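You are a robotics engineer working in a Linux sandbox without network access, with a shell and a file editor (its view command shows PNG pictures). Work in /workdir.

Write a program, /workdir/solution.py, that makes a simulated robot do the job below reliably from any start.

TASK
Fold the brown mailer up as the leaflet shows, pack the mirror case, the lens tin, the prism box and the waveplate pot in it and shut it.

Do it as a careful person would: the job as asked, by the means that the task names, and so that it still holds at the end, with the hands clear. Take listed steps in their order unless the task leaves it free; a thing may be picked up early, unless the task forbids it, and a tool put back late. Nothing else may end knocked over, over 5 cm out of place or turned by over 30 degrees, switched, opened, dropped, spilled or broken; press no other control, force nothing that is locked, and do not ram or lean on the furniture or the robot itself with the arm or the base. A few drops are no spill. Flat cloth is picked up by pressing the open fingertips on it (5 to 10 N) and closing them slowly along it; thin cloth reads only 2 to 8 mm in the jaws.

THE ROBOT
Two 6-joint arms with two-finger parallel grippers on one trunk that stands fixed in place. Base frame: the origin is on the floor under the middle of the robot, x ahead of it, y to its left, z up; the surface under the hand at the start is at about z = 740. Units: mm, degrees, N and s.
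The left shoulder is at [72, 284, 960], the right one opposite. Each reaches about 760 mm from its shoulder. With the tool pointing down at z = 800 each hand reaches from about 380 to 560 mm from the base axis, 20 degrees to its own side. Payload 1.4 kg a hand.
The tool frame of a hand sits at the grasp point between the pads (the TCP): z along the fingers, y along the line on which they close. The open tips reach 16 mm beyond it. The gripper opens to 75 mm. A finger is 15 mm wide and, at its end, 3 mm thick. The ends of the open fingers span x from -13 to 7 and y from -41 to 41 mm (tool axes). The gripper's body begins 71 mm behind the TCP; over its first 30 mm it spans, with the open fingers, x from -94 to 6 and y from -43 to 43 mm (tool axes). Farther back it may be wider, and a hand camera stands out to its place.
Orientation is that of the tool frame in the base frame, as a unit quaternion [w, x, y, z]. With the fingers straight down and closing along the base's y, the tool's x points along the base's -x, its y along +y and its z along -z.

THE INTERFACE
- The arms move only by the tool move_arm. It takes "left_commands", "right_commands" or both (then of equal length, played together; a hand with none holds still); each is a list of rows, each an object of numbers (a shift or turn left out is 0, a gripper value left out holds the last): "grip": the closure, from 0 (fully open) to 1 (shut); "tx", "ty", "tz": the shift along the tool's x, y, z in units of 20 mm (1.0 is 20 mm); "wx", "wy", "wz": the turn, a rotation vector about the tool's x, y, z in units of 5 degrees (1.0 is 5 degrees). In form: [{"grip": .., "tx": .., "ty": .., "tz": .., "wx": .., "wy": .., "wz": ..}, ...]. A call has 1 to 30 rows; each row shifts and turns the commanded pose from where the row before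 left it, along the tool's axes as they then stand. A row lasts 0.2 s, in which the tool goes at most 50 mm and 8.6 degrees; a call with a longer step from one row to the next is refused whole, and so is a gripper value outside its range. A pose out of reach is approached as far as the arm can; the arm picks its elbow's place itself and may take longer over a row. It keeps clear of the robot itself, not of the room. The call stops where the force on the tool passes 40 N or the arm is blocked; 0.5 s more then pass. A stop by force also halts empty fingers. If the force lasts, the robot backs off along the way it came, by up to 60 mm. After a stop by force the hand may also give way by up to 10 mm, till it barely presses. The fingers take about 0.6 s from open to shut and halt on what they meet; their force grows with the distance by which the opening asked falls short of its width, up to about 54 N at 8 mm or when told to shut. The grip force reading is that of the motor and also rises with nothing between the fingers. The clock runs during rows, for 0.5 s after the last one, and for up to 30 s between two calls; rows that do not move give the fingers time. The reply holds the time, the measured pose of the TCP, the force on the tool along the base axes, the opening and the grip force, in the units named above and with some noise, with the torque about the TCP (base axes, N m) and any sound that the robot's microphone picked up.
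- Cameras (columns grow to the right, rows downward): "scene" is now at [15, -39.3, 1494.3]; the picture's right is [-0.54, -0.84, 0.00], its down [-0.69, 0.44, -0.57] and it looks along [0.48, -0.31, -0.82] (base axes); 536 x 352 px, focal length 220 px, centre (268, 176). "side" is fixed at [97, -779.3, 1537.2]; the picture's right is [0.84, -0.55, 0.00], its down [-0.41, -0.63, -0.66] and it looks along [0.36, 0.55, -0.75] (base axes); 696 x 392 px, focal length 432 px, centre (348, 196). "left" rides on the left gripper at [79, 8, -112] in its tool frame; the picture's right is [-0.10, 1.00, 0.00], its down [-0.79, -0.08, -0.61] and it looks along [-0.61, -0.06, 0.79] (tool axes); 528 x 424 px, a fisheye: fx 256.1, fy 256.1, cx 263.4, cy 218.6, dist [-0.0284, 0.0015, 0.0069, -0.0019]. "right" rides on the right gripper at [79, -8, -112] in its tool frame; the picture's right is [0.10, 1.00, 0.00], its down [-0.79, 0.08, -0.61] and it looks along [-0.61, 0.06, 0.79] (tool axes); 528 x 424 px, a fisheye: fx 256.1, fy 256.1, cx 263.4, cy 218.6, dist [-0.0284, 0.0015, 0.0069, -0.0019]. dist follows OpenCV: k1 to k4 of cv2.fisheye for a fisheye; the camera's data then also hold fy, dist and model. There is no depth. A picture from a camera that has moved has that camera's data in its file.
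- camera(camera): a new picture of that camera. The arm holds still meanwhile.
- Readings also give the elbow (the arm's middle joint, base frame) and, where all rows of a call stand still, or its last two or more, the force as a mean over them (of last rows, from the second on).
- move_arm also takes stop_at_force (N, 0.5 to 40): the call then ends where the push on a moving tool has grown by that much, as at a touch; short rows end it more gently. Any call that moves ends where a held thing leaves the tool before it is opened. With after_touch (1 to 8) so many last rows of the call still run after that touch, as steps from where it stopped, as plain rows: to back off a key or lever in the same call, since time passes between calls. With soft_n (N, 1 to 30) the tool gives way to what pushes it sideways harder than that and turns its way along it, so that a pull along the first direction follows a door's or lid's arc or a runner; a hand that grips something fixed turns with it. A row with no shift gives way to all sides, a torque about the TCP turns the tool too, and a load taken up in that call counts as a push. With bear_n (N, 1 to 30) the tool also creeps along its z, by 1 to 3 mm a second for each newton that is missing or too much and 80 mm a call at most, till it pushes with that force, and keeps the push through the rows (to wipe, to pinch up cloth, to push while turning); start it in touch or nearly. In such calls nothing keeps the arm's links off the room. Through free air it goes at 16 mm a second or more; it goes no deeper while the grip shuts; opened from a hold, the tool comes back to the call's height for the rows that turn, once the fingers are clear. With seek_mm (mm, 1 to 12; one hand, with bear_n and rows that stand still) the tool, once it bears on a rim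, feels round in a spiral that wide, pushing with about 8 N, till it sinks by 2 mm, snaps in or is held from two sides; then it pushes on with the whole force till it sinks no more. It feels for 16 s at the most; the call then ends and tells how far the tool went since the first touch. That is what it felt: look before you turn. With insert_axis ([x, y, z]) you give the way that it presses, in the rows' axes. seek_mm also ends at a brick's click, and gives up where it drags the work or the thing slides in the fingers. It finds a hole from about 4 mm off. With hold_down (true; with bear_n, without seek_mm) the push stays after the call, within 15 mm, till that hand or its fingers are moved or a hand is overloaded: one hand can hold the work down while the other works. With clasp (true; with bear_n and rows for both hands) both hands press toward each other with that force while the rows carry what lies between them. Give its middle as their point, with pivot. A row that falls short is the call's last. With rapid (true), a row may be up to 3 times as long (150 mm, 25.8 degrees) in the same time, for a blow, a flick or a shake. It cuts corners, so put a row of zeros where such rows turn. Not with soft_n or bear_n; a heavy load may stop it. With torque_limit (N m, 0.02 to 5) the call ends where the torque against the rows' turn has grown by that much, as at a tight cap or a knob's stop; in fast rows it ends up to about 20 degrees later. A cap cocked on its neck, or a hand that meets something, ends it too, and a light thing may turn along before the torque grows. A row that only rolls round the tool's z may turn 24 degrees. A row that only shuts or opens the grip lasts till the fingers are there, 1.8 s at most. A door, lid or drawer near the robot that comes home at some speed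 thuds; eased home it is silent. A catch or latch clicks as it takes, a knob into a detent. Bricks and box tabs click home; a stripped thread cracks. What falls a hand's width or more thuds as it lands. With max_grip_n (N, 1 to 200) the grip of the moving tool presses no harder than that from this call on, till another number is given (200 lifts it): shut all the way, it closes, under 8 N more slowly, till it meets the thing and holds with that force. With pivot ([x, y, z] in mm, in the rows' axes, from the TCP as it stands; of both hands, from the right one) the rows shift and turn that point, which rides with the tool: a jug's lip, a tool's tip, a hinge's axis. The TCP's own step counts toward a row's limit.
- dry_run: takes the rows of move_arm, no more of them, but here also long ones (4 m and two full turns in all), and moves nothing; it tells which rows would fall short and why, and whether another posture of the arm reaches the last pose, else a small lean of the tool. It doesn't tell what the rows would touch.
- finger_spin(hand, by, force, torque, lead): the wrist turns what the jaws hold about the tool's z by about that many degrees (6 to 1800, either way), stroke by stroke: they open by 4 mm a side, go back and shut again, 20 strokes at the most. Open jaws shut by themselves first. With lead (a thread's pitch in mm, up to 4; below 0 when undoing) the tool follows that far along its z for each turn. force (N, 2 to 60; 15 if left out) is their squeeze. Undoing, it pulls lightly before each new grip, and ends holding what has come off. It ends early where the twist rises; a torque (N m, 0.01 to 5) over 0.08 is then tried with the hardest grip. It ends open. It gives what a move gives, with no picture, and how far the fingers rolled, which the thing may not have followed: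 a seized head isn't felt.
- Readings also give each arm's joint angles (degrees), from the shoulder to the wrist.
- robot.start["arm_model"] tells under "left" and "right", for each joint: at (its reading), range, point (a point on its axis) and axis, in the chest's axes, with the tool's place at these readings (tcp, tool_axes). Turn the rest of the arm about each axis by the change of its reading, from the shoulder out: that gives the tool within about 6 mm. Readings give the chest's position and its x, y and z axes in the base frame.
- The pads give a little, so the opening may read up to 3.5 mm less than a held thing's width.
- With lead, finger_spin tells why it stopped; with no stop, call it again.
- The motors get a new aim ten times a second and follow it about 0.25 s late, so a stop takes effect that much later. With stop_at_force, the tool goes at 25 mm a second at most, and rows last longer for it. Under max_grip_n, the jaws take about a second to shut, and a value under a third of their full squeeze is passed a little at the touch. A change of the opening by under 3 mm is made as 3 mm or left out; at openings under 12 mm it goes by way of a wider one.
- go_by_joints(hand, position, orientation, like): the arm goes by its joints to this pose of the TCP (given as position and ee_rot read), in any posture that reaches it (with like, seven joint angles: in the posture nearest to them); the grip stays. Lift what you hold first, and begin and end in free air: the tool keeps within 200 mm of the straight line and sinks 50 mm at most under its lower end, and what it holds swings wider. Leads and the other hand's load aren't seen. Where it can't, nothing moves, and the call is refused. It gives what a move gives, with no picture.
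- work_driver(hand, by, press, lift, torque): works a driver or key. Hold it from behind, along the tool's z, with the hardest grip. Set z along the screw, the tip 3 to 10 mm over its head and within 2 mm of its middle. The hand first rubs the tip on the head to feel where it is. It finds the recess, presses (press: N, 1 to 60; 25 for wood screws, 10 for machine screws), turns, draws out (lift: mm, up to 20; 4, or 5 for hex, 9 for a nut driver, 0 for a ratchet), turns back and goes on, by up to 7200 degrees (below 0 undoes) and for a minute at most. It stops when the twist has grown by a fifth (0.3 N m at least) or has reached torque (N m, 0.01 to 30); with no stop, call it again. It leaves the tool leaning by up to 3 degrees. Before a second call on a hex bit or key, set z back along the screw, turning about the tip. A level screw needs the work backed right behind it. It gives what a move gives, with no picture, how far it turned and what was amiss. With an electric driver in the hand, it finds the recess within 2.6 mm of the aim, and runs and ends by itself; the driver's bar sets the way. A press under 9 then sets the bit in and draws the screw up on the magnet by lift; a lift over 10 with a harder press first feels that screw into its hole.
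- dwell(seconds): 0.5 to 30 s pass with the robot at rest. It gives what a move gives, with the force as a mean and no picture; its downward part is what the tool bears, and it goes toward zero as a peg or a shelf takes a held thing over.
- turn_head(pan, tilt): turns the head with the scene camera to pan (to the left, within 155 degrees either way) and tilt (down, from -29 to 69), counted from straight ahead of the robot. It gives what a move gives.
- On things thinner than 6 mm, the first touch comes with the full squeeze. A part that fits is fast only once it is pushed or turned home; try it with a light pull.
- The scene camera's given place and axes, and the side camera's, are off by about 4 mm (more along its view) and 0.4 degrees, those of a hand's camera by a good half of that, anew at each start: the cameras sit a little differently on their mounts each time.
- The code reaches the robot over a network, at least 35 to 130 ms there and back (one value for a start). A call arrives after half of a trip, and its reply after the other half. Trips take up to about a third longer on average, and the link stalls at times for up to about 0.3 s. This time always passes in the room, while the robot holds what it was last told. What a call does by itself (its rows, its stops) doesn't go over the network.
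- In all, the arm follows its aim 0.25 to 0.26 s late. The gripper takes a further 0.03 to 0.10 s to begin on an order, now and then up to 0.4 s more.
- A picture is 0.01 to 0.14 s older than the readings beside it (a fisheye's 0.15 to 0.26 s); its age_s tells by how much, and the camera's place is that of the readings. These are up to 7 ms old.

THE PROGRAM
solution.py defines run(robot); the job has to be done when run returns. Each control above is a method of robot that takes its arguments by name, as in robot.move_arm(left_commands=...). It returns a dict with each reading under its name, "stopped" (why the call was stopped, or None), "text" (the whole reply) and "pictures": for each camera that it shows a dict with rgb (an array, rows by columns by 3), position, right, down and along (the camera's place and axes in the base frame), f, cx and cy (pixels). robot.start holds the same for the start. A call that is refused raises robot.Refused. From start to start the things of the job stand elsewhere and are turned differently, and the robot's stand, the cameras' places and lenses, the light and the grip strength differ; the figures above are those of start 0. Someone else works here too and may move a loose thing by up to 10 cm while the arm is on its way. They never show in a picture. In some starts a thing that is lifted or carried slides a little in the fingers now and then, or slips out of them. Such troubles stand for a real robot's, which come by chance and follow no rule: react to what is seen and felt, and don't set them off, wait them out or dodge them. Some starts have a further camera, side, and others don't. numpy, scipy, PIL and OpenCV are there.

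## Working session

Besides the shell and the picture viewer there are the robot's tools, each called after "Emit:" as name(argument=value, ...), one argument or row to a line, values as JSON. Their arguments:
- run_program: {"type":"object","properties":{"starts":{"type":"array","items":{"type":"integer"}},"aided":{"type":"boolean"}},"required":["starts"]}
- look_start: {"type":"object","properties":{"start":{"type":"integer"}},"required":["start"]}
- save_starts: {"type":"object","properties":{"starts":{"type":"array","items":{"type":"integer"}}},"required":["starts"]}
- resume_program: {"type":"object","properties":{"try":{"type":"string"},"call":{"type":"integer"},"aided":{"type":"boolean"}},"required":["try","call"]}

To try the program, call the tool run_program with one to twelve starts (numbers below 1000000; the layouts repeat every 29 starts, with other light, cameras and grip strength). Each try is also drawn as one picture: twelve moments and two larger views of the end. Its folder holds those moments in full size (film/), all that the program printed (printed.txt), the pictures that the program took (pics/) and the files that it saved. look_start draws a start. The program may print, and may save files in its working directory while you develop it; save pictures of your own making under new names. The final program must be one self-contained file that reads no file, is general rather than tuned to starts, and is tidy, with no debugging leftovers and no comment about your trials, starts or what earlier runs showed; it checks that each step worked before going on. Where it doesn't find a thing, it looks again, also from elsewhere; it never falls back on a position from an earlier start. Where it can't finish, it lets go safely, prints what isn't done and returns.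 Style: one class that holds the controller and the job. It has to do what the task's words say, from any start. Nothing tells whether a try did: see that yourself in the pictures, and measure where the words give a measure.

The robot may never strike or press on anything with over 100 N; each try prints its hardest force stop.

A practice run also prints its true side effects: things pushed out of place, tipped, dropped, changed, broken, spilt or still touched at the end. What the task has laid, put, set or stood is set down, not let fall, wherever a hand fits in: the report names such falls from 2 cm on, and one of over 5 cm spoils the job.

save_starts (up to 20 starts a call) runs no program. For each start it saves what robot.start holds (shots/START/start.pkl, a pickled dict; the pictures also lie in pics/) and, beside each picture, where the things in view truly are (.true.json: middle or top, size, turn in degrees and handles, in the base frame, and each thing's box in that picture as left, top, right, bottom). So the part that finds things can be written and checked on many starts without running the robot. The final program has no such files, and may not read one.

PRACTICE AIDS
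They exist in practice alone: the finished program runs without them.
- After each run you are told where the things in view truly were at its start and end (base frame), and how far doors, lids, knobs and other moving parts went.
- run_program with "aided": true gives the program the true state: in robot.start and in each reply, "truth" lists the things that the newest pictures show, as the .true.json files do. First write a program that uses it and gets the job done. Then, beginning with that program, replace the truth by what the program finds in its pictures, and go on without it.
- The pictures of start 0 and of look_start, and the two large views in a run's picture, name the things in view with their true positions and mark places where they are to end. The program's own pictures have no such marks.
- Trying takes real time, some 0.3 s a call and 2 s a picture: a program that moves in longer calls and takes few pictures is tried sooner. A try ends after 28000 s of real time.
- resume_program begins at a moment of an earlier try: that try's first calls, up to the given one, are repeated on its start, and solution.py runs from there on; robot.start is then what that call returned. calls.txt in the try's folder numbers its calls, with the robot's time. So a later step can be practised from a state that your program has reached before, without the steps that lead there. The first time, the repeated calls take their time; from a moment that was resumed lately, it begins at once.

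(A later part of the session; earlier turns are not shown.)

Emit:
run_program(
  starts=[1,2,3,8,4,6,10,21],
  aided=true,
)

```text
start 1: the program ran to its end; ended at 921 s after 399 calls; force stops 0; side effects: none; picture: runs/064_start1/film.png
truly, at the start (base frame, mm): brown mailer middle [347.0, 71.0, 741.0], turned -144.0 degrees; mirror case middle [359.0, 414.0, 749.0], turned -21.0 degrees; brown mailer inside top [349.0, 68.0, 743.0], turned -144.0 degrees; lens tin middle [439.0, 345.0, 749.0], turned -77.0 degrees; prism box middle [283.0, -267.0, 749.0], turned 44.0 degrees; waveplate pot middle [377.0, -278.0, 749.0], turned -108.0 degrees; brown mailer right back ear middle [294.0, -86.0, 741.0], turned to 0.0 degrees (shut 90.0, open 0.0); brown mailer right lid wing middle [363.0, -159.0, 741.0], turned to 0.0 degrees (shut 90.0, open 0.0); brown mailer back wall middle [404.0, -9.0, 741.0], turned to -0.0 degrees (shut 90.0, open 0.0); brown mailer right outer wall middle [233.0, -11.0, 741.0], turned to 0.0 degrees (shut 90.0, open 0.0); brown mailer lid middle [460.0, -87.0, 741.0], turned to 0.0 degrees (shut 90.0, open 0.0); brown mailer right wall top middle [205.0, -31.0, 741.0], turned to 0.0 degrees (shut 90.0, open 0.0); brown mailer right inner wall middle [177.0, -51.0, 741.0], turned to 0.0 degrees (shut 90.0, open 0.0); brown mailer left front ear middle [400.0, 228.0, 741.0], turned to -0.0 degrees (shut 90.0, open 0.0); brown mailer tuck flap middle [514.0, -162.0, 741.0], turned to -0.0 degrees (shut 90.0, open 0.0); brown mailer front wall middle [290.0, 150.0, 741.0], turned to 0.0 degrees (shut 90.0, open 0.0)
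truly, at the end (base frame, mm): brown mailer middle [389.0, 10.0, 741.0], turned -84.0 degrees; mirror case middle [359.0, 414.0, 749.0], turned -21.0 degrees; brown mailer inside top [392.0, 10.0, 743.0], turned -84.0 degrees; lens tin middle [452.0, 399.0, 749.0], turned -69.0 degrees; prism box middle [347.0, -492.0, 749.0], turned -34.0 degrees; waveplate pot middle [417.0, -427.0, 749.0], turned -132.0 degrees; brown mailer right wall top middle [400.0, -95.0, 805.0], turned to 81.3 degrees (shut 90.0, open 0.0); brown mailer right lid wing middle [466.0, -103.0, 871.0], turned to 11.9 degrees (shut 90.0, open 0.0); brown mailer right front ear middle [363.0, -99.0, 772.0], turned to 89.6 degrees (shut 90.0, open 0.0); brown mailer right outer wall middle [400.0, -98.0, 773.0], turned to 89.6 degrees (shut 90.0, open 0.0); brown mailer right inner wall middle [399.0, -91.0, 774.0], turned to 97.9 degrees (shut 90.0, open 0.0); brown mailer left wall top middle [377.0, 114.0, 805.0], turned to 82.6 degrees (shut 90.0, open 0.0); brown mailer left lid wing middle [426.0, 106.0, 872.0], turned to 102.5 degrees (shut 90.0, open 0.0); brown mailer right back ear middle [436.0, -91.0, 772.0], turned to 89.6 degrees (shut 90.0, open 0.0); brown mailer left front ear middle [341.0, 110.0, 772.0], turned to 89.6 degrees (shut 90.0, open 0.0); brown mailer left outer wall middle [377.0, 118.0, 773.0], turned to 89.6 degrees (shut 90.0, open 0.0)
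truly, parts that move: brown mailer right back ear turns from 90 (shut) to 0 (open) degrees: 0 at the start, -10.6 to 143.7 on the way, 89.6 at the end; brown mailer right lid wing turns from 90 (shut) to 0 (open) degrees: 0 at the start, 0 to 11.9 on the way, 11.9 at the end; brown mailer back wall turns from 90 (shut) to 0 (open) degrees: -0 at the start, -0 to 141 on the way, 89 at the end; brown mailer right outer wall turns from 90 (shut) to 0 (open) degrees: 0 at the start, 0 to 90.4 on the way, 89.6 at the end; brown mailer lid turns from 90 (shut) to 0 (open) degrees: 0 at the start, -7.9 to 1 on the way, -1.4 at the end; brown mailer right wall top turns from 90 (shut) to 0 (open) degrees: 0 at the start, -1.2 to 98.1 on the way, 81.3 at the end; brown mailer right inner wall turns from 90 (shut) to 0 (open) degrees: 0 at the start, -1.2 to 105.3 on the way, 97.9 at the end; brown mailer left front ear turns from 90 (shut) to 0 (open) degrees: -0 at the start, -24.2 to 152 on the way, 89.6 at the end
ABORT #397 RuntimeError('could not fold the right wing') go:1820

start 2: the program ran to its end; ended at 1043 s after 494 calls; force stops 0; side effects: none; picture: runs/064_start2/film.png
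truly, at the start (base frame, mm): brown mailer middle [284.0, -136.0, 741.0], turned -103.0 degrees; mirror case middle [463.0, 261.0, 749.0], turned 135.0 degrees; brown mailer inside top [288.0, -137.0, 743.0], turned -103.0 degrees; lens tin middle [436.0, 147.0, 749.0], turned -37.0 degrees; prism box middle [272.0, -500.0, 749.0], turned 2.0 degrees; waveplate pot middle [523.0, -392.0, 749.0], turned -74.0 degrees; brown mailer right back ear middle [347.0, -290.0, 741.0], turned to 0.0 degrees (shut 90.0, open 0.0); brown mailer right outer wall middle [252.0, -272.0, 741.0], turned to 0.0 degrees (shut 90.0, open 0.0); brown mailer right wall top middle [244.0, -306.0, 741.0], turned to 0.0 degrees (shut 90.0, open 0.0); brown mailer back wall middle [380.0, -159.0, 741.0], turned to -0.0 degrees (shut 90.0, open 0.0); brown mailer right inner wall middle [236.0, -340.0, 741.0], turned to 0.0 degrees (shut 90.0, open 0.0); brown mailer right lid wing middle [447.0, -299.0, 741.0], turned to 0.0 degrees (shut 90.0, open 0.0); brown mailer right front ear middle [159.0, -245.0, 741.0], turned to -0.0 degrees (shut 90.0, open 0.0); brown mailer lid middle [473.0, -181.0, 741.0], turned to 0.0 degrees (shut 90.0, open 0.0); brown mailer front wall middle [189.0, -113.0, 741.0], turned to 0.0 degrees (shut 90.0, open 0.0); brown mailer left back ear middle [409.0, -27.0, 741.0], turned to 0.0 degrees (shut 90.0, open 0.0)
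truly, at the end (base frame, mm): brown mailer middle [387.0, 2.0, 741.0], turned -90.0 degrees; mirror case middle [359.0, -29.0, 752.0], turned 179.0 degrees; brown mailer inside top [391.0, 2.0, 743.0], turned -90.0 degrees; lens tin middle [355.0, 35.0, 752.0], turned -12.0 degrees; prism box middle [411.0, 29.0, 752.0], turned 1.0 degrees; waveplate pot middle [420.0, -22.0, 752.0], turned -61.0 degrees; brown mailer left wall top middle [388.0, 107.0, 805.0], turned to 80.7 degrees (shut 90.0, open 0.0); brown mailer left lid wing middle [390.0, 94.0, 834.0], turned to 101.8 degrees (shut 90.0, open 0.0); brown mailer right lid wing middle [389.0, -91.0, 834.0], turned to 99.9 degrees (shut 90.0, open 0.0); brown mailer right wall top middle [387.0, -103.0, 804.0], turned to 93.9 degrees (shut 90.0, open 0.0); brown mailer left front ear middle [351.0, 107.0, 772.0], turned to 89.6 degrees (shut 90.0, open 0.0); brown mailer left outer wall middle [388.0, 111.0, 773.0], turned to 89.6 degrees (shut 90.0, open 0.0); brown mailer right outer wall middle [387.0, -106.0, 773.0], turned to 89.6 degrees (shut 90.0, open 0.0)
truly, parts that move: brown mailer right back ear turns from 90 (shut) to 0 (open) degrees: 0 at the start, -25 to 147.4 on the way, 89.6 at the end; brown mailer right outer wall turns from 90 (shut) to 0 (open) degrees: 0 at the start, 0 to 90 on the way, 89.6 at the end; brown mailer right wall top turns from 90 (shut) to 0 (open) degrees: 0 at the start, -1.2 to 98.2 on the way, 93.9 at the end; brown mailer back wall turns from 90 (shut) to 0 (open) degrees: -0 at the start, -0 to 146.5 on the way, 90.4 at the end; brown mailer right inner wall turns from 90 (shut) to 0 (open) degrees: 0 at the start, -1.2 to 110.8 on the way, 85.4 at the end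; brown mailer right lid wing turns from 90 (shut) to 0 (open) degrees: 0 at the start, -0.1 to 172 on the way, 99.9 at the end; brown mailer right front ear turns from 90 (shut) to 0 (open) degrees: -0 at the start, -17.4 to 153 on the way, 89.6 at the end; brown mailer lid turns from 90 (shut) to 0 (open) degrees: 0 at the start, -36.9 to 83.5 on the way, 46.7 at the end
DONE 494

start 3: the program ran to its end; ended at 1389 s after 698 calls; force stops 2, the hardest at 40 N; side effects: none; picture: runs/064_start3/film.png
truly, at the start (base frame, mm): brown mailer middle [418.0, -189.0, 741.0], turned -72.0 degrees; mirror case middle [323.0, 125.0, 749.0], turned 155.0 degrees; brown mailer inside top [421.0, -188.0, 743.0], turned -72.0 degrees; lens tin middle [499.0, 149.0, 749.0], turned 101.0 degrees; prism box middle [352.0, -511.0, 749.0], turned -78.0 degrees; waveplate pot middle [661.0, -354.0, 749.0], turned 134.0 degrees; brown mailer left inner wall middle [354.0, 10.0, 741.0], turned to 0.0 degrees (shut 90.0, open 0.0); brown mailer left wall top middle [365.0, -22.0, 741.0], turned to 0.0 degrees (shut 90.0, open 0.0); brown mailer left front ear middle [284.0, -90.0, 741.0], turned to -0.0 degrees (shut 90.0, open 0.0); brown mailer left outer wall middle [375.0, -56.0, 741.0], turned to 0.0 degrees (shut 90.0, open 0.0); brown mailer front wall middle [324.0, -219.0, 741.0], turned to 0.0 degrees (shut 90.0, open 0.0); brown mailer right front ear middle [366.0, -347.0, 741.0], turned to -0.0 degrees (shut 90.0, open 0.0); brown mailer left back ear middle [469.0, -31.0, 741.0], turned to 0.0 degrees (shut 90.0, open 0.0); brown mailer right outer wall middle [460.0, -322.0, 741.0], turned to 0.0 degrees (shut 90.0, open 0.0);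 brown mailer right wall top middle [471.0, -356.0, 741.0], turned to 0.0 degrees (shut 90.0, open 0.0); brown mailer right inner wall middle [481.0, -388.0, 741.0], turned to 0.0 degrees (shut 90.0, open 0.0)
truly, at the end (base frame, mm): brown mailer middle [385.0, 5.0, 741.0], turned -90.0 degrees; mirror case middle [357.0, -28.0, 752.0], turned 180.0 degrees; brown mailer inside top [389.0, 5.0, 743.0], turned -90.0 degrees; lens tin middle [358.0, 37.0, 752.0], turned 124.0 degrees; prism box middle [411.0, 31.0, 752.0], turned 0.0 degrees; waveplate pot middle [413.0, -20.0, 752.0], turned 144.0 degrees; brown mailer left lid wing middle [387.0, 101.0, 834.0], turned to 93.5 degrees (shut 90.0, open 0.0); brown mailer left wall top middle [385.0, 110.0, 805.0], turned to 79.8 degrees (shut 90.0, open 0.0); brown mailer left front ear middle [349.0, 110.0, 771.0], turned to 89.6 degrees (shut 90.0, open 0.0); brown mailer right lid wing middle [387.0, -91.0, 834.0], turned to 92.6 degrees (shut 90.0, open 0.0); brown mailer right wall top middle [385.0, -100.0, 805.0], turned to 80.9 degrees (shut 90.0, open 0.0); brown mailer left outer wall middle [385.0, 114.0, 773.0], turned to 89.7 degrees (shut 90.0, open 0.0); brown mailer right front ear middle [349.0, -100.0, 771.0], turned to 89.6 degrees (shut 90.0, open 0.0); brown mailer left inner wall middle [385.0, 107.0, 775.0], turned to 99.4 degrees (shut 90.0, open 0.0); brown mailer right outer wall middle [385.0, -103.0, 773.0], turned to 89.6 degrees (shut 90.0, open 0.0)
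truly, parts that move: brown mailer left inner wall turns from 90 (shut) to 0 (open) degrees: 0 at the start, -1.5 to 110.8 on the way, 99.4 at the end; brown mailer left wall top turns from 90 (shut) to 0 (open) degrees: 0 at the start, -1.6 to 98.1 on the way, 79.8 at the end; brown mailer left front ear turns from 90 (shut) to 0 (open) degrees: -0 at the start, -18.8 to 153 on the way, 89.6 at the end; brown mailer left outer wall turns from 90 (shut) to 0 (open) degrees: 0 at the start, 0 to 90.4 on the way, 89.7 at the end; brown mailer front wall turns from 90 (shut) to 0 (open) degrees: 0 at the start, 0 to 143.1 on the way, 90.6 at the end; brown mailer right front ear turns from 90 (shut) to 0 (open) degrees: -0 at the start, -18.8 to 153.6 on the way, 89.6 at the end; brown mailer left back ear turns from 90 (shut) to 0 (open) degrees: 0 at the start, -19.4 to 147 on the way, 89.6 at the end; brown mailer right outer wall turns from 90 (shut) to 0 (open) degrees: 0 at the start, 0 to 90.1 on the way, 89.6 at the end
Trying to raise the right side: stopped in row 3 (right hand): the force on the tool passed its limit at 40 N (the readings are from after the stop); the commanded pose is now the measured one
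Trying to raise the right side: stopped in row 3 (right hand): the force on the tool passed its limit at 40 N (the readings are from after the stop); the commanded pose is now the measured one
Trying to pack the waveplate pot: the waveplate pot is not in the fingers
Trying to pack the lens tin: the lens tin does not get down to the floor
Trying to pack the lens tin: the lens tin does not get down to the floor
DONE 698

start 8: the program ran to its end; ended at 1229 s after 580 calls; force stops 0; side effects: none; picture: runs/064_start8/film.png
truly, at the start (base frame, mm): brown mailer middle [291.0, -105.0, 741.0], turned -57.0 degrees; mirror case middle [245.0, 230.0, 749.0], turned -118.0 degrees; brown mailer inside top [294.0, -103.0, 743.0], turned -57.0 degrees; lens tin middle [394.0, 190.0, 749.0], turned 110.0 degrees; prism box middle [192.0, -333.0, 749.0], turned -9.0 degrees; waveplate pot middle [306.0, -447.0, 749.0], turned 104.0 degrees; brown mailer left back ear middle [299.0, 61.0, 741.0], turned to 0.0 degrees (shut 90.0, open 0.0); brown mailer right front ear middle [282.0, -271.0, 741.0], turned to -0.0 degrees (shut 90.0, open 0.0); brown mailer left outer wall middle [215.0, 13.0, 741.0], turned to 0.0 degrees (shut 90.0, open 0.0); brown mailer right outer wall middle [366.0, -223.0, 741.0], turned to 0.0 degrees (shut 90.0, open 0.0); brown mailer left wall top middle [196.0, 42.0, 741.0], turned to 0.0 degrees (shut 90.0, open 0.0); brown mailer right wall top middle [385.0, -252.0, 741.0], turned to 0.0 degrees (shut 90.0, open 0.0); brown mailer left inner wall middle [177.0, 71.0, 741.0], turned to 0.0 degrees (shut 90.0, open 0.0); brown mailer right inner wall middle [404.0, -281.0, 741.0], turned to 0.0 degrees (shut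 90.0, open 0.0); brown mailer left lid wing middle [390.0, 103.0, 741.0], turned to 0.0 degrees (shut 90.0, open 0.0); brown mailer back wall middle [373.0, -52.0, 741.0], turned to -0.0 degrees (shut 90.0, open 0.0)
truly, at the end (base frame, mm): brown mailer middle [291.0, -105.0, 741.0], turned -57.0 degrees; mirror case middle [375.0, 435.0, 749.0], turned -156.0 degrees; brown mailer inside top [294.0, -103.0, 743.0], turned -57.0 degrees; lens tin middle [468.0, 422.0, 749.0], turned 145.0 degrees; prism box middle [185.0, -334.0, 749.0], turned -11.0 degrees; waveplate pot middle [306.0, -447.0, 749.0], turned 104.0 degrees; brown mailer right front ear middle [282.0, -271.0, 741.0], turned to -0.0 degrees (shut 90.0, open 0.0); brown mailer right inner wall middle [404.0, -281.0, 741.0], turned to 0.0 degrees (shut 90.0, open 0.0); brown mailer right wall top middle [385.0, -252.0, 741.0], turned to 0.0 degrees (shut 90.0, open 0.0); brown mailer right outer wall middle [366.0, -223.0, 741.0], turned to 0.0 degrees (shut 90.0, open 0.0); brown mailer front wall middle [208.0, -158.0, 741.0], turned to 0.0 degrees (shut 90.0, open 0.0); brown mailer right back ear middle [445.0, -166.0, 741.0], turned to 0.0 degrees (shut 90.0, open 0.0)
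truly, parts that move: brown mailer left back ear turns from 90 (shut) to 0 (open) degrees: 0 at the start, 0 to 0 on the way, 0 at the end; brown mailer right front ear turns from 90 (shut) to 0 (open) degrees: -0 at the start, -0 to -0 on the way, -0 at the end; brown mailer left outer wall turns from 90 (shut) to 0 (open) degrees: 0 at the start, 0 to 0 on the way, 0 at the end; brown mailer right outer wall turns from 90 (shut) to 0 (open) degrees: 0 at the start, 0 to 0 on the way, 0 at the end; brown mailer left wall top turns from 90 (shut) to 0 (open) degrees: 0 at the start, 0 to 0 on the way, 0 at the end; brown mailer right wall top turns from 90 (shut) to 0 (open) degrees: 0 at the start, 0 to 0 on the way, 0 at the end; brown mailer left inner wall turns from 90 (shut) to 0 (open) degrees: 0 at the start, 0 to 0 on the way, 0 at the end; brown mailer right inner wall turns from 90 (shut) to 0 (open) degrees: 0 at the start, 0 to 0 on the way, 0 at the end
Trying to clear the table: there is no room for the prism box
ABORT #578 RuntimeError('could not clear the table') go:1820

start 4: the program ran to its end; ended at 433 s after 266 calls; force stops 0; side effects: none; picture: runs/064_start4/film.png
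truly, at the start (base frame, mm): brown mailer middle [354.0, -49.0, 741.0], turned -111.0 degrees; mirror case middle [290.0, 457.0, 749.0], turned 21.0 degrees; brown mailer inside top [357.0, -50.0, 743.0], turned -111.0 degrees; lens tin middle [594.0, 343.0, 749.0], turned 16.0 degrees; prism box middle [282.0, -377.0, 749.0], turned -80.0 degrees; waveplate pot middle [400.0, -373.0, 749.0], turned -71.0 degrees; brown mailer right back ear middle [395.0, -209.0, 741.0], turned to 0.0 degrees (shut 90.0, open 0.0); brown mailer right outer wall middle [303.0, -179.0, 741.0], turned to 0.0 degrees (shut 90.0, open 0.0); brown mailer right wall top middle [290.0, -212.0, 741.0], turned to 0.0 degrees (shut 90.0, open 0.0); brown mailer right inner wall middle [278.0, -244.0, 741.0], turned to 0.0 degrees (shut 90.0, open 0.0); brown mailer back wall middle [445.0, -84.0, 741.0], turned to -0.0 degrees (shut 90.0, open 0.0); brown mailer right front ear middle [215.0, -139.0, 741.0], turned to -0.0 degrees (shut 90.0, open 0.0); brown mailer right lid wing middle [493.0, -232.0, 741.0], turned to 0.0 degrees (shut 90.0, open 0.0); brown mailer lid middle [535.0, -119.0, 741.0], turned to 0.0 degrees (shut 90.0, open 0.0); brown mailer front wall middle [263.0, -13.0, 741.0], turned to 0.0 degrees (shut 90.0, open 0.0); brown mailer left back ear middle [493.0, 42.0, 741.0], turned to 0.0 degrees (shut 90.0, open 0.0)
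truly, at the end (base frame, mm): brown mailer middle [396.0, 31.0, 747.0], turned -165.0 degrees; mirror case middle [290.0, 457.0, 749.0], turned 21.0 degrees; brown mailer inside top [397.0, 27.0, 748.0], turned -165.0 degrees; lens tin middle [594.0, 343.0, 749.0], turned 16.0 degrees; prism box middle [282.0, -377.0, 749.0], turned -80.0 degrees; waveplate pot middle [386.0, -435.0, 749.0], turned -64.0 degrees; brown mailer right lid wing middle [332.0, -189.0, 742.0], turned to 0.2 degrees (shut 90.0, open 0.0); brown mailer tuck flap middle [472.0, -246.0, 742.0], turned to 0.1 degrees (shut 90.0, open 0.0); brown mailer front wall middle [373.0, 115.0, 776.0], turned to 45.4 degrees (shut 90.0, open 0.0); brown mailer right front ear middle [244.0, 78.0, 775.0], turned to 0.1 degrees (shut 90.0, open 0.0)
truly, parts that move: brown mailer right back ear turns from 90 (shut) to 0 (open) degrees: 0 at the start, 0 to 0.2 on the way, 0.2 at the end; brown mailer right outer wall turns from 90 (shut) to 0 (open) degrees: 0 at the start, 0 to 0.9 on the way, 0.7 at the end; brown mailer right wall top turns from 90 (shut) to 0 (open) degrees: 0 at the start, -1.2 to 0 on the way, -0.5 at the end; brown mailer right inner wall turns from 90 (shut) to 0 (open) degrees: 0 at the start, -1.2 to 0 on the way, -0.8 at the end; brown mailer back wall turns from 90 (shut) to 0 (open) degrees: -0 at the start, -0.1 to 25.8 on the way, 4.4 at the end; brown mailer right front ear turns from 90 (shut) to 0 (open) degrees: -0 at the start, -0 to 0.1 on the way, 0.1 at the end; brown mailer right lid wing turns from 90 (shut) to 0 (open) degrees: 0 at the start, 0 to 0.2 on the way, 0.2 at the end; brown mailer lid turns from 90 (shut) to 0 (open) degrees: 0 at the start, -0.2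 to 0.4 on the way, 0.1 at the end
Trying to clear the table: the waveplate pot is not in the fingers
Trying to loosen the walls: the front edge slips off the fingertip
Trying to loosen the walls: the front edge slips off the fingertip
Trying to loosen the walls: the front edge slips off the fingertip
ABORT #264 RuntimeError('could not loosen the walls') go:1820

start 6: the program ran to its end; ended at 450 s after 273 calls; force stops 0; side effects: none; picture: runs/064_start6/film.png
truly, at the start (base frame, mm): brown mailer middle [349.0, -241.0, 741.0], turned -28.0 degrees; mirror case middle [298.0, 94.0, 749.0], turned -113.0 degrees; brown mailer inside top [351.0, -238.0, 743.0], turned -28.0 degrees; lens tin middle [409.0, 220.0, 749.0], turned 157.0 degrees; prism box middle [256.0, -434.0, 749.0], turned -64.0 degrees; waveplate pot middle [503.0, -478.0, 749.0], turned -150.0 degrees; brown mailer left back ear middle [276.0, -92.0, 741.0], turned to 0.0 degrees (shut 90.0, open 0.0); brown mailer left lid wing middle [335.0, -12.0, 741.0], turned to 0.0 degrees (shut 90.0, open 0.0); brown mailer left wall top middle [195.0, -159.0, 741.0], turned to -0.0 degrees (shut 90.0, open 0.0); brown mailer left outer wall middle [225.0, -175.0, 741.0], turned to -0.0 degrees (shut 90.0, open 0.0); brown mailer left inner wall middle [164.0, -142.0, 741.0], turned to -0.0 degrees (shut 90.0, open 0.0); brown mailer back wall middle [395.0, -155.0, 741.0], turned to -0.0 degrees (shut 90.0, open 0.0); brown mailer lid middle [441.0, -70.0, 741.0], turned to 0.0 degrees (shut 90.0, open 0.0); brown mailer front wall middle [302.0, -328.0, 741.0], turned to 0.0 degrees (shut 90.0, open 0.0); brown mailer left front ear middle [184.0, -263.0, 741.0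], turned to -0.0 degrees (shut 90.0, open 0.0); brown mailer tuck flap middle [485.0, 12.0, 741.0], turned to -0.0 degrees (shut 90.0, open 0.0)
truly, at the end (base frame, mm): brown mailer middle [407.0, 12.0, 749.0], turned -15.0 degrees; mirror case middle [378.0, 434.0, 749.0], turned -66.0 degrees; brown mailer inside top [408.0, 16.0, 750.0], turned -15.0 degrees; lens tin middle [473.0, 418.0, 749.0], turned -175.0 degrees; prism box middle [344.0, -498.0, 749.0], turned -36.0 degrees; waveplate pot middle [503.0, -478.0, 749.0], turned -150.0 degrees; brown mailer left lid wing middle [342.0, 233.0, 742.0], turned to 0.2 degrees (shut 90.0, open 0.0); brown mailer tuck flap middle [482.0, 289.0, 742.0], turned to 0.2 degrees (shut 90.0, open 0.0); brown mailer left back ear middle [302.0, 141.0, 742.0], turned to 0.2 degrees (shut 90.0, open 0.0); brown mailer lid middle [458.0, 199.0, 742.0], turned to 0.1 degrees (shut 90.0, open 0.0)
truly, parts that move: brown mailer left back ear turns from 90 (shut) to 0 (open) degrees: 0 at the start, 0 to 0.2 on the way, 0.2 at the end; brown mailer left lid wing turns from 90 (shut) to 0 (open) degrees: 0 at the start, 0 to 0.2 on the way, 0.2 at the end; brown mailer left wall top turns from 90 (shut) to 0 (open) degrees: -0 at the start, -1.2 to -0 on the way, -0.5 at the end; brown mailer left outer wall turns from 90 (shut) to 0 (open) degrees: -0 at the start, -0 to 0.9 on the way, 0.6 at the end; brown mailer left inner wall turns from 90 (shut) to 0 (open) degrees: -0 at the start, -1.2 to -0 on the way, -0.9 at the end; brown mailer back wall turns from 90 (shut) to 0 (open) degrees: -0 at the start, -0 to 25.8 on the way, 6.3 at the end; brown mailer lid turns from 90 (shut) to 0 (open) degrees: 0 at the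 start, -0.1 to 0.4 on the way, 0.1 at the end; brown mailer front wall turns from 90 (shut) to 0 (open) degrees: 0 at the start, -0.1 to 83.9 on the way, 45.4 at the end
Trying to loosen the walls: the front edge slips off the fingertip
Trying to loosen the walls: the front edge slips off the fingertip
Trying to loosen the walls: the front edge slips off the fingertip
ABORT #271 RuntimeError('could not loosen the walls') go:1820

start 10: the program ran to its end; ended at 476 s after 298 calls; force stops 0; side effects: none; picture: runs/064_start10/film.png
truly, at the start (base frame, mm): brown mailer middle [525.0, 65.0, 741.0], turned 44.0 degrees; mirror case middle [457.0, 386.0, 749.0], turned 78.0 degrees; brown mailer inside top [522.0, 67.0, 743.0], turned 44.0 degrees; lens tin middle [684.0, 326.0, 749.0], turned -7.0 degrees; prism box middle [390.0, -381.0, 749.0], turned 173.0 degrees; waveplate pot middle [473.0, -243.0, 749.0], turned -31.0 degrees; brown mailer left inner wall middle [374.0, -80.0, 741.0], turned to 0.0 degrees (shut 90.0, open 0.0); brown mailer left wall top middle [399.0, -57.0, 741.0], turned to 0.0 degrees (shut 90.0, open 0.0); brown mailer left outer wall middle [424.0, -32.0, 741.0], turned to 0.0 degrees (shut 90.0, open 0.0); brown mailer left back ear middle [361.0, 41.0, 741.0], turned to 0.0 degrees (shut 90.0, open 0.0); brown mailer left lid wing middle [302.0, 122.0, 741.0], turned to 0.0 degrees (shut 90.0, open 0.0); brown mailer left front ear middle [495.0, -99.0, 741.0], turned to -0.0 degrees (shut 90.0, open 0.0); brown mailer lid middle [391.0, 205.0, 741.0], turned to -0.0 degrees (shut 90.0, open 0.0); brown mailer tuck flap middle [326.0, 272.0, 741.0], turned to -0.0 degrees (shut 90.0, open 0.0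); brown mailer back wall middle [457.0, 135.0, 741.0], turned to -0.0 degrees (shut 90.0, open 0.0); brown mailer right lid wing middle [476.0, 290.0, 741.0], turned to 0.0 degrees (shut 90.0, open 0.0)
truly, at the end (base frame, mm): brown mailer middle [418.0, 19.0, 750.0], turned -13.0 degrees; mirror case middle [451.0, 417.0, 749.0], turned 106.0 degrees; brown mailer inside top [419.0, 23.0, 751.0], turned -13.0 degrees; lens tin middle [541.0, 396.0, 749.0], turned 2.0 degrees; prism box middle [392.0, -396.0, 749.0], turned 163.0 degrees; waveplate pot middle [493.0, -393.0, 749.0], turned -50.0 degrees; brown mailer left lid wing middle [344.0, 236.0, 742.0], turned to 0.2 degrees (shut 90.0, open 0.0); brown mailer tuck flap middle [482.0, 299.0, 742.0], turned to 0.1 degrees (shut 90.0, open 0.0); brown mailer left back ear middle [308.0, 143.0, 742.0], turned to 0.1 degrees (shut 90.0, open 0.0); brown mailer lid middle [461.0, 208.0, 742.0], turned to 0.1 degrees (shut 90.0, open 0.0)
truly, parts that move: brown mailer left inner wall turns from 90 (shut) to 0 (open) degrees: 0 at the start, 0 to 0.1 on the way, 0 at the end; brown mailer left wall top turns from 90 (shut) to 0 (open) degrees: 0 at the start, 0 to 0.2 on the way, 0.2 at the end; brown mailer left outer wall turns from 90 (shut) to 0 (open) degrees: 0 at the start, 0 to 1 on the way, 0.7 at the end; brown mailer left back ear turns from 90 (shut) to 0 (open) degrees: 0 at the start, 0 to 0.1 on the way, 0.1 at the end; brown mailer left lid wing turns from 90 (shut) to 0 (open) degrees: 0 at the start, 0 to 0.2 on the way, 0.2 at the end; brown mailer left front ear turns from 90 (shut) to 0 (open) degrees: -0 at the start, -0 to 0.1 on the way, 0.1 at the end; brown mailer lid turns from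 90 (shut) to 0 (open) degrees: -0 at the start, -0.2 to 0.4 on the way, 0.1 at the end; brown mailer tuck flap turns from 90 (shut) to 0 (open) degrees: -0 at the start, -0 to 0.1 on the way, 0.1 at the end
Trying to loosen the walls: the front edge slips off the fingertip
Trying to loosen the walls: the front edge slips off the fingertip
Trying to loosen the walls: the front edge slips off the fingertip
ABORT #296 RuntimeError('could not loosen the walls') go:1820

start 21: the program ran to its end; ended at 449 s after 273 calls; force stops 0; side effects: none; picture: runs/064_start21/film.png
truly, at the start (base frame, mm): brown mailer middle [408.0, -152.0, 741.0], turned -72.0 degrees; mirror case middle [411.0, 222.0, 749.0], turned 22.0 degrees; brown mailer inside top [412.0, -151.0, 743.0], turned -72.0 degrees; lens tin middle [597.0, 184.0, 749.0], turned 139.0 degrees; prism box middle [395.0, -542.0, 749.0], turned -140.0 degrees; waveplate pot middle [651.0, -539.0, 749.0], turned 104.0 degrees; brown mailer front wall middle [315.0, -181.0, 741.0], turned to 0.0 degrees (shut 90.0, open 0.0); brown mailer left inner wall middle [345.0, 48.0, 741.0], turned to 0.0 degrees (shut 90.0, open 0.0); brown mailer left front ear middle [275.0, -52.0, 741.0], turned to -0.0 degrees (shut 90.0, open 0.0); brown mailer left wall top middle [356.0, 15.0, 741.0], turned to 0.0 degrees (shut 90.0, open 0.0); brown mailer right front ear middle [357.0, -310.0, 741.0], turned to -0.0 degrees (shut 90.0, open 0.0); brown mailer left outer wall middle [366.0, -18.0, 741.0], turned to 0.0 degrees (shut 90.0, open 0.0); brown mailer right outer wall middle [450.0, -285.0, 741.0], turned to 0.0 degrees (shut 90.0, open 0.0); brown mailer right wall top middle [461.0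, -319.0, 741.0], turned to 0.0 degrees (shut 90.0, open 0.0); brown mailer left back ear middle [460.0, 6.0, 741.0], turned to 0.0 degrees (shut 90.0, open 0.0); brown mailer right inner wall middle [471.0, -351.0, 741.0], turned to 0.0 degrees (shut 90.0, open 0.0)
truly, at the end (base frame, mm): brown mailer middle [407.0, 19.0, 750.0], turned -13.0 degrees; mirror case middle [403.0, 429.0, 749.0], turned 21.0 degrees; brown mailer inside top [408.0, 23.0, 751.0], turned -13.0 degrees; lens tin middle [494.0, 408.0, 749.0], turned 165.0 degrees; prism box middle [395.0, -542.0, 749.0], turned -140.0 degrees; waveplate pot middle [486.0, -476.0, 749.0], turned 102.0 degrees; brown mailer left lid wing middle [331.0, 236.0, 742.0], turned to 0.2 degrees (shut 90.0, open 0.0); brown mailer tuck flap middle [469.0, 299.0, 742.0], turned to 0.1 degrees (shut 90.0, open 0.0); brown mailer left back ear middle [296.0, 142.0, 742.0], turned to 0.1 degrees (shut 90.0, open 0.0); brown mailer lid middle [449.0, 208.0, 742.0], turned to 0.1 degrees (shut 90.0, open 0.0)
truly, parts that move: brown mailer front wall turns from 90 (shut) to 0 (open) degrees: 0 at the start, 0 to 84.8 on the way, 45.8 at the end; brown mailer left inner wall turns from 90 (shut) to 0 (open) degrees: 0 at the start, -1.6 to 0 on the way, -1.5 at the end; brown mailer left front ear turns from 90 (shut) to 0 (open) degrees: -0 at the start, -0 to 0.1 on the way, 0 at the end; brown mailer left wall top turns from 90 (shut) to 0 (open) degrees: 0 at the start, -1.6 to 0 on the way, -1.3 at the end; brown mailer right front ear turns from 90 (shut) to 0 (open) degrees: -0 at the start, -0.1 to 0.1 on the way, 0 at the end; brown mailer left outer wall turns from 90 (shut) to 0 (open) degrees: 0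 at the start, -0.1 to 0.9 on the way, 0.6 at the end; brown mailer right outer wall turns from 90 (shut) to 0 (open) degrees: 0 at the start, 0 to 0.7 on the way, 0.6 at the end; brown mailer right wall top turns from 90 (shut) to 0 (open) degrees: 0 at the start, 0 to 0 on the way, 0 at the end
Trying to loosen the walls: the front edge slips off the fingertip
Trying to loosen the walls: the front edge slips off the fingertip
Trying to loosen the walls: the front edge slips off the fingertip
ABORT #271 RuntimeError('could not loosen the walls') go:1820
```

```bash
cd /workdir; python3 tmp/sum.py 064 | grep -v "things {" | cut -c1-175
```

```text
== 064_start1 t=919 calls 399 done 14
  FW=90 BW=89 LID=-1 TK=-0 LO=90 LT=83 LI=97 RO=90 RT=81 RI=98 LW=102 RW=12 | pris[495, -94, 9] wave[438, -18, 9] mirr[-405, 12, 9] lens[-380, 103, 9]
    >> 270 stopped in row 3 (left hand): the held thing left the tool
    RETRY fold the right wing #331
    RETRY fold the right wing #353
    RETRY fold the right wing #375
    RETRY fold the right wing #397
    ABORT #397 RuntimeError('could not fold the right wing') go:1820
== 064_start2 t=1043 calls 494 done 21
  FW=90 BW=90 LID=47 TK=67 LO=90 LT=81 LI=99 RO=90 RT=94 RI=85 LW=102 RW=100 | pris[-27, 24, 12] wave[24, 33, 12] mirr[31, -28, 12] lens[-33, -32, 12]
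== 064_start3 t=1389 calls 698 done 21
  FW=91 BW=89 LID=48 TK=71 LO=90 LT=80 LI=99 RO=90 RT=81 RI=98 LW=94 RW=93 | pris[-26, 26, 12] wave[25, 28, 12] mirr[33, -28, 12] lens[-32, -27, 12]
    no view left
    >> 237 stopped in row 3 (right hand): the force on the tool passed its limit at 40 N 
    MISHAP raise the right side: stopped in row 3 (right hand): the force on the tool passed its limit at 40 N (the readings are from after the stop); the commanded pose is n
    RETRY raise the right side #247
    >> 256 stopped in row 3 (right hand): the force on the tool passed its limit at 40 N 
    MISHAP raise the right side: stopped in row 3 (right hand): the force on the tool passed its limit at 40 N (the readings are from after the stop); the commanded pose is n
    RETRY raise the right side #266
    >> 291 stopped in row 3 (right hand): the held thing left the tool
    drag #298 d=-1,2,1 | r [104 0 19] e[0 3 11] F[1 -2 27] w8.8
    drag #301 d=-1,2,1 | r [104 0 20] e[0 3 12] F[1 -2 27] w8.8
    drag #304 d=-1,2,1 | r [105 0 19] e[0 3 11] F[0 -2 26] w8.8
    RETRY roll the right side in #308
== 064_start4 t=432 calls 266 done 3
  FW=45 BW=4 LID=0 TK=0 LO=1 LT=0 LI=0 RO=1 RT=-0 RI=-1 LW=0 RW=0 | pris[216, 365, 9] wave[130, 448, 9] mirr[-8, -439, 9] lens[-272, -250, 9]
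    MISHAP clear the table: the waveplate pot is not in the fingers #41 d=-0,-0,-0
    RETRY clear the table #53
    RETRY loosen the walls #146
    slipped #162 d=7,3,2 tilt 3 FW=30 BW=3 | l [-22 -60 71] e[13 46 14] F[1 -1 -1] w30.1
    slipped #175 d=8,4,2 tilt 5 FW=86 BW=5 | l [-34 -80 64] e[1 26 7] F[-2 -5 1] w29.8
    slipped #180 d=8,4,2 tilt 5 FW=80 BW=5 | l [-34 -82 21] e[1 33 12] F[-1 -3 1] w29.8
    slipped #185 d=8,4,2 tilt 5 BW=5 | l [-32 -82 21] e[3 33 13] F[-2 -3 0] w29.8
    MISHAP loosen the walls: the front edge slips off the fingertip #186 d=8,4,2 tilt 8 FW=48 BW=8
    RETRY loosen the walls #196
    slipped #204 d=1,-0,-1 tilt 4 BW=4 | l [-33 -86 20] e[2 28 11] F[-1 -3 0] w29.4
    slipped #209 d=1,-0,-1 tilt 4 BW=4 | l [-36 -86 19] e[-1 28 11] F[0 -4 0] w29.4
    slipped #214 d=1,-0,-1 tilt 7 BW=7 | l [-32 -85 20] e[3 29 12] F[-1 -4 0] w29.4
== 064_start6 t=449 calls 273 done 3
  FW=45 BW=6 LID=0 TK=0 LO=1 LT=-0 LI=-1 RO=1 RT=0 RI=0 LW=0 RW=0 | pris[71, -509, 9] wave[220, -448, 9] mirr[-137, 400, 9] lens[-41, 409, 9]
    RETRY loosen the walls #161
    fit 0.84 w1315/1301 #165 d=-1,0,0 tilt 7
    slipped #177 d=-6,5,-1 tilt 4 FW=84 BW=4 | r [-40 -83 64] e[-5 23 7] F[-2 -4 2] w29.6
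    slipped #182 d=-5,4,-1 tilt 1 FW=76 | r [-37 -92 22] e[-2 23 14] F[-3 -4 1] w29.9
    slipped #187 d=-5,4,-1 tilt 1 FW=77 | r [-37 -90 22] e[-2 24 14] F[-2 -4 2] w29.9
    slipped #192 d=-5,4,-1 tilt 1 FW=78 | r [-39 -89 22] e[-4 25 13] F[-3 -4 1] w29.9
    MISHAP loosen the walls: the front edge slips off the fingertip #193 d=-6,5,-1 tilt 8 FW=49 BW=8
    RETRY loosen the walls #203
    slipped #211 d=-2,1,0 tilt 2 FW=82 BW=2 | r [-36 -86 21] e[-1 28 13] F[-3 -4 2] w29.9
    slipped #216 d=-2,2,0 tilt 6 BW=6 | r [-31 -84 20] e[4 30 12] F[-2 -3 -1] w29.9
    slipped #221 d=-2,2,0 tilt 6 BW=6 | r [-32 -84 21] e[3 30 13] F[-3 -5 0] w29.9
    slipped #226 d=-2,1,0 tilt 4 BW=4 | r [-33 -85 20] e[2 30 11] F[-2 -3 1] w29.9
== 064_start8 t=1228 calls 580 done 1
  FW=0 BW=-0 LID=-0 TK=-0 LO=0 LT=0 LI=0 RO=0 RT=0 RI=0 LW=0 RW=0 | pris[134, -214, 9] wave[295, -174, 9] mirr[-407, 365, 9] lens[-346, 435, 9]
    MISHAP clear the table: there is no room for the prism box #84 d=-0,0,-0
    RETRY clear the table #100
    RETRY clear the table #268
== 064_start10 t=474 calls 298 done 3
  FW=47 BW=7 LID=0 TK=0 LO=1 LT=0 LI=0 RO=1 RT=0 RI=0 LW=0 RW=0 | pris[68, -410, 9] wave[166, -385, 9] mirr[-57, 395, 9] lens[35, 395, 9]
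    fit 0.82 w984/918/820/965/920/842 FW~29(29) BW~-2(9) #189 d=-9,-2,-1 tilt 9 FW=29
    RETRY loosen the walls #189
    fit 0.83 w1459/1437 #193 d=-6,-2,-1 tilt 9
    slipped #202 d=-10,-0,-2 FW=79 | r [-36 -93 26] e[-1 21 18] F[-2 -5 2] w29.6
    slipped #207 d=-10,-0,-2 FW=82 | r [-35 -90 27] e[0 25 19] F[-1 -4 2] w29.6
    slipped #212 d=-10,-0,-2 FW=82 | r [-36 -90 26] e[-1 24 18] F[-1 -4 2] w29.6
    slipped #217 d=-10,-0,-2 FW=82 | r [-36 -89 26] e[-1 25 18] F[-1 -3 1] w29.8
    MISHAP loosen the walls: the front edge slips off the fingertip #218 d=-10,1,-2 tilt 6 FW=54 BW=6
== 064_start21 t=448 calls 273 done 3
  FW=46 BW=7 LID=0 TK=0 LO=1 LT=-1 LI=-2 RO=1 RT=0 RI=0 LW=0 RW=0 | pris[115, -549, 9] wave[188, -465, 9] mirr[-96, 399, 9] lens[-3, 399, 9]
    RETRY loosen the walls #161
    slipped #177 d=-9,4,-2 tilt 6 FW=85 BW=6 | r [-38 -80 66] e[-3 26 9] F[-1 -4 0] w29.7
    slipped #182 d=-8,3,-2 FW=79 | r [-38 -90 25] e[-3 25 16] F[-2 -4 0] w29.7
    slipped #187 d=-8,3,-2 tilt 5 FW=80 BW=5 | r [-34 -84 21] e[1 31 13] F[-1 -3 0] w29.7
    slipped #192 d=-8,3,-2 tilt 5 FW=79 BW=5 | r [-35 -84 21] e[0 30 13] F[-1 -3 1] w29.7
    MISHAP loosen the walls: the front edge slips off the fingertip #193 d=-9,4,-2 tilt 9 FW=51 BW=9
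    RETRY loosen the walls #203
    slipped #211 d=-2,1,-1 tilt 5 FW=81 BW=5 | r [-36 -85 21] e[-1 29 13] F[-2 -4 0] w29.4
    slipped #216 d=-2,1,-1 tilt 4 BW=4 | r [-36 -85 21] e[-1 30 12] F[0 -4 0] w29.4
    slipped #221 d=-2,1,-1 tilt 6 BW=6 | r [-32 -84 20] e[3 30 12] F[-1 -3 1] w29.4
```

```bash
cd /workdir && for s in 4 6 10 21; do echo == $s; sed -n '/state 2 /,/RETRY/p' runs/064_start$s/notes.txt | cut -c1-150; done; echo; sed -n '/state 2 /,/state 3/p' runs/064_start2/notes.txt | cut -c1-150;  for s in 2 3; do echo == $s; sed -n '/state 19 /,$p' runs/064_start$s/notes.txt | cut -c1-150; done
```

```text
== 4
== state 2 lay the blank out call 118
 fit 0.96 #122 d=-0,-0,-0
edge #125 d=-0,-0,0 | l [-36 -115 3] e[-1 -1 -2] F[-1 -9 6] w31.0
lift #128 d=-0,-0,0 tilt 7 FW=3 BW=7 | l [-37 -114 29] e[-2 -2 -2] F[1 -8 -1] w31.0
edge #130 d=-0,-0,0 FW=1 BW=0 | l [-37 -115 3] e[-2 -1 -2] F[0 -8 5] w31.0
lift #136 d=-0,7,0 tilt 26 FW=17 BW=26 | l [-37 -86 100] e[-2 -3 -7] F[-2 -9 1] w31.0
floor held #141 d=-0,-0,0 FW=14 BW=7 | r [-43 8 7] e[2 -2 2] F[1 -1 20] w0.0 | l [24 -117 2] e[-1 -3 -5] F[0 -1 0] w0.0
hook #142 d=-1,1,-1 FW=62 | l [23 -90 41] e[-2 -2 -8] F[1 -4 -5] w0.0
 fit 0.88 w662/601/548 FW~36(28) BW~-3(7) #146 d=4,-1,0 tilt 7 FW=28
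RETRY loosen the walls #146
== 6
== state 2 lay the blank out call 133
 fit 0.95 #137 d=0,0,0
edge #140 d=-0,1,0 | r [-36 -114 5] e[-1 0 0] F[-2 -9 5] w30.2
lift #143 d=-0,1,0 tilt 7 FW=2 BW=7 | r [-37 -113 30] e[-2 -1 -1] F[0 -8 0] w30.4
edge #145 d=-0,1,0 FW=1 BW=0 | r [-36 -114 5] e[-1 0 0] F[-1 -8 4] w30.2
lift #151 d=-1,8,0 tilt 26 FW=16 BW=26 | r [-36 -85 101] e[-1 -3 -6] F[-2 -9 0] w30.4
floor held #156 d=0,2,1 FW=13 BW=6 | l [-42 6 7] e[3 -4 2] F[0 0 20] w0.0 | r [25 -118 3] e[0 -4 -4] F[1 -1 -2] w0.0
hook #157 d=0,2,1 FW=63 | r [24 -89 43] e[-1 -1 -6] F[1 -4 -4] w0.0
 fit 0.90 w464/457/442 FW~24(29) BW~1(7) #161 d=-2,-1,1 tilt 2 FW=29
RETRY loosen the walls #161
== 10
== state 2 lay the blank out call 161
 fit 0.95 #165 d=-1,0,0
edge #168 d=-0,0,0 | r [-37 -115 5] e[-2 -1 0] F[-2 -8 4] w30.9
lift #171 d=-0,0,0 tilt 7 FW=2 BW=7 | r [-38 -114 29] e[-3 -2 -2] F[0 -8 -1] w31.1
edge #173 d=-0,0,0 BW=0 | r [-37 -115 5] e[-2 -1 0] F[-1 -7 4] w30.9
lift #179 d=-1,10,0 tilt 32 FW=6 BW=31 | r [-37 -84 107] e[-2 -1 0] F[-3 -8 3] w30.9
floor held #184 d=-1,1,0 FW=13 BW=8 | l [-44 6 7] e[1 -4 2] F[1 -2 21] w0.0 | r [27 -119 2] e[2 -5 -5] F[1 0 -2] w0.0
hook #185 d=-1,1,0 FW=63 | r [26 -90 42] e[1 -2 -7] F[0 -4 -5] w0.0
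 fit 0.82 w984/918/820/965/920/842 FW~29(29) BW~-2(9) #189 d=-9,-2,-1 tilt 9 FW=29
RETRY loosen the walls #189
== 21
== state 2 lay the blank out call 133
 fit 0.94 #137 d=-0,0,0
edge #140 d=-0,0,0 | r [-39 -115 5] e[-4 -1 0] F[-1 -8 4] w30.6
lift #143 d=-0,1,0 tilt 7 FW=2 BW=7 | r [-39 -113 30] e[-4 -1 -1] F[0 -8 0] w30.9
edge #145 d=-0,0,0 BW=0 | r [-37 -115 6] e[-2 0 0] F[-1 -9 6] w30.6
lift #151 d=-0,9,0 tilt 29 FW=9 BW=29 | r [-38 -85 104] e[-3 -2 -3] F[-2 -10 1] w30.9
floor held #156 d=1,1,0 FW=13 BW=8 LT=-2 LI=-2 | l [-44 5 6] e[1 -5 1] F[2 -1 20] w0.0 | r [26 -118 2] e[1 -4 -5] F[1 -1 -1] w0.0
hook #157 d=1,1,0 FW=63 | r [25 -90 42] e[0 -2 -7] F[2 -4 -6] w0.0
 fit 0.90 w542/515/459 FW~31(29) BW~-0(8) #161 d=-6,-1,-1 tilt 6 FW=29
RETRY loosen the walls #161

== state 2 lay the blank out call 140
 fit 0.95 #144 d=-0,-0,0
edge #147 d=-0,-0,0 | l [-37 -115 2] e[-2 0 -3] F[0 -7 2] w30.4
lift #150 d=0,1,0 tilt 7 FW=4 BW=7 | l [-37 -113 30] e[-2 -1 -1] F[1 -9 -1] w30.6
edge #152 d=0,1,0 FW=1 BW=0 | l [-37 -115 3] e[-1 0 -2] F[-2 -7 1] w30.2
lift #158 d=1,7,0 tilt 26 FW=18 BW=25 | l [-37 -85 99] e[-2 -2 -8] F[-2 -10 0] w30.6
floor held #163 d=0,1,-1 FW=14 BW=6 | r [-42 7 8] e[3 -3 3] F[2 -1 21] w0.0 | l [23 -118 3] e[-2 -4 -4] F[0 0 -2] w0.0
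hook #164 d=0,1,-1 FW=61 | l [21 -91 41] e[-4 -3 -8] F[0 -4 -4] w0.0
 fit 0.92 w415/375/381 FW~32(28) BW~4(6) #168 d=2,-0,0 tilt 3 FW=28
== state 3 loosen the walls call 168
== 2
== state 19 pack the lens tin call 468
 fit 0.92 LID~-15(-16) #472 d=0,1,-1 RT=93 RI=87
guide [0 3 2] #475 d=-0,0,-1 BW=91 LID=-4 RT=95 RI=86 | l [-3 38 179] e[2 -4 -3] F[1 1 -1] w75.0
guide [0 2 4] #476 d=-0,0,-1 LID=18 | l [-3 -5 176] e[3 -1 -4] F[0 1 -1] w75.0
guide [0 -7 3] #478 d=-0,0,-1 LID=43 | l [-3 -46 154] e[3 8 -4] F[0 4 -1] w75.0
guide [0 3 0] #480 d=-0,0,-1 LID=46 | l [-3 -45 156] e[4 -5 1] F[2 -2 2] w52.2
guide [0 3 2] #481 d=-0,0,-1 TK=76 | l [-4 -36 135] e[3 -3 -3] F[-1 1 3] w52.3
guide [0 3 3] #482 d=-0,0,-1 LID=48 TK=94 | l [-3 -29 124] e[4 -3 -3] F[0 0 3] w52.5
guide [0 3 4] #483 d=-0,0,-1 LID=52 TK=110 | l [-3 -22 112] e[4 -4 -4] F[0 -2 4] w53.1
guide [0 3 5] #484 d=-0,0,-1 LID=61 TK=112 | l [-2 -27 96] e[4 -3 -5] F[-2 -2 2] w53.1
guide [0 1 4] #485 d=1,0,-1 LID=68 | l [-2 -31 83] e[5 0 -4] F[-1 -3 2] w53.0
pressed #488 d=1,0,-1 LID=84 TK=70 | l [6 -78 52] e[6 -28 -16] F[-1 -3 2] w0.0
 fit 0.90 w467/472/2070 LID~90(47) TK~90(67) #494 d=1,2,-1 LID=47 TK=67
== state 20 shut the lid call 494
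== 3
== state 19 pack the lens tin call 670
 ! swing right gap 5 wanted 2 lifts (0, 0)
 fit 0.92 LID~-16(-16) #674 d=-0,1,0
guide [0 2 2] #677 d=-1,1,0 LID=-5 | l [-5 39 179] e[0 -3 -3] F[-1 3 0] w75.0
guide [0 1 3] #678 d=-1,1,0 LID=18 | l [-5 -5 177] e[1 0 -4] F[0 3 -1] w75.0
guide [0 -7 4] #680 d=-1,1,0 LID=44 | l [-6 -47 153] e[0 7 -5] F[-2 3 1] w75.0
guide [0 1 1] #682 d=-1,1,0 | l [-4 -44 156] e[2 -3 -1] F[1 -1 1] w52.5
guide [0 3 4] #683 d=-1,1,0 LID=48 TK=73 | l [-3 -39 135] e[4 -4 -5] F[-1 1 2] w52.5
guide [0 6 5] #684 d=-1,1,0 LID=50 TK=93 | l [-2 -32 123] e[5 -7 -6] F[-2 0 3] w52.5
guide [0 7 6] #685 d=-1,1,0 LID=54 TK=108 | l [-1 -23 113] e[6 -7 -6] F[0 -4 3] w53.2
guide [0 1 7] #687 d=-1,1,0 LID=60 TK=118 LW=94 RW=93 | l [0 -23 97] e[6 0 -7] F[-1 -2 1] w52.0
guide [0 -7 3] #689 d=-1,1,0 LID=67 | l [0 -29 84] e[6 8 -2] F[0 -1 1] w52.0
pressed #692 d=-1,1,0 FW=91 LID=84 TK=70 | l [5 -78 54] e[5 -28 -14] F[-2 -2 3] w0.0
 fit 0.93 w291/365/1057 LID~90(48) TK~90(71) #698 d=-0,2,0 LID=48 TK=71
== state 20 shut the lid call 698
```

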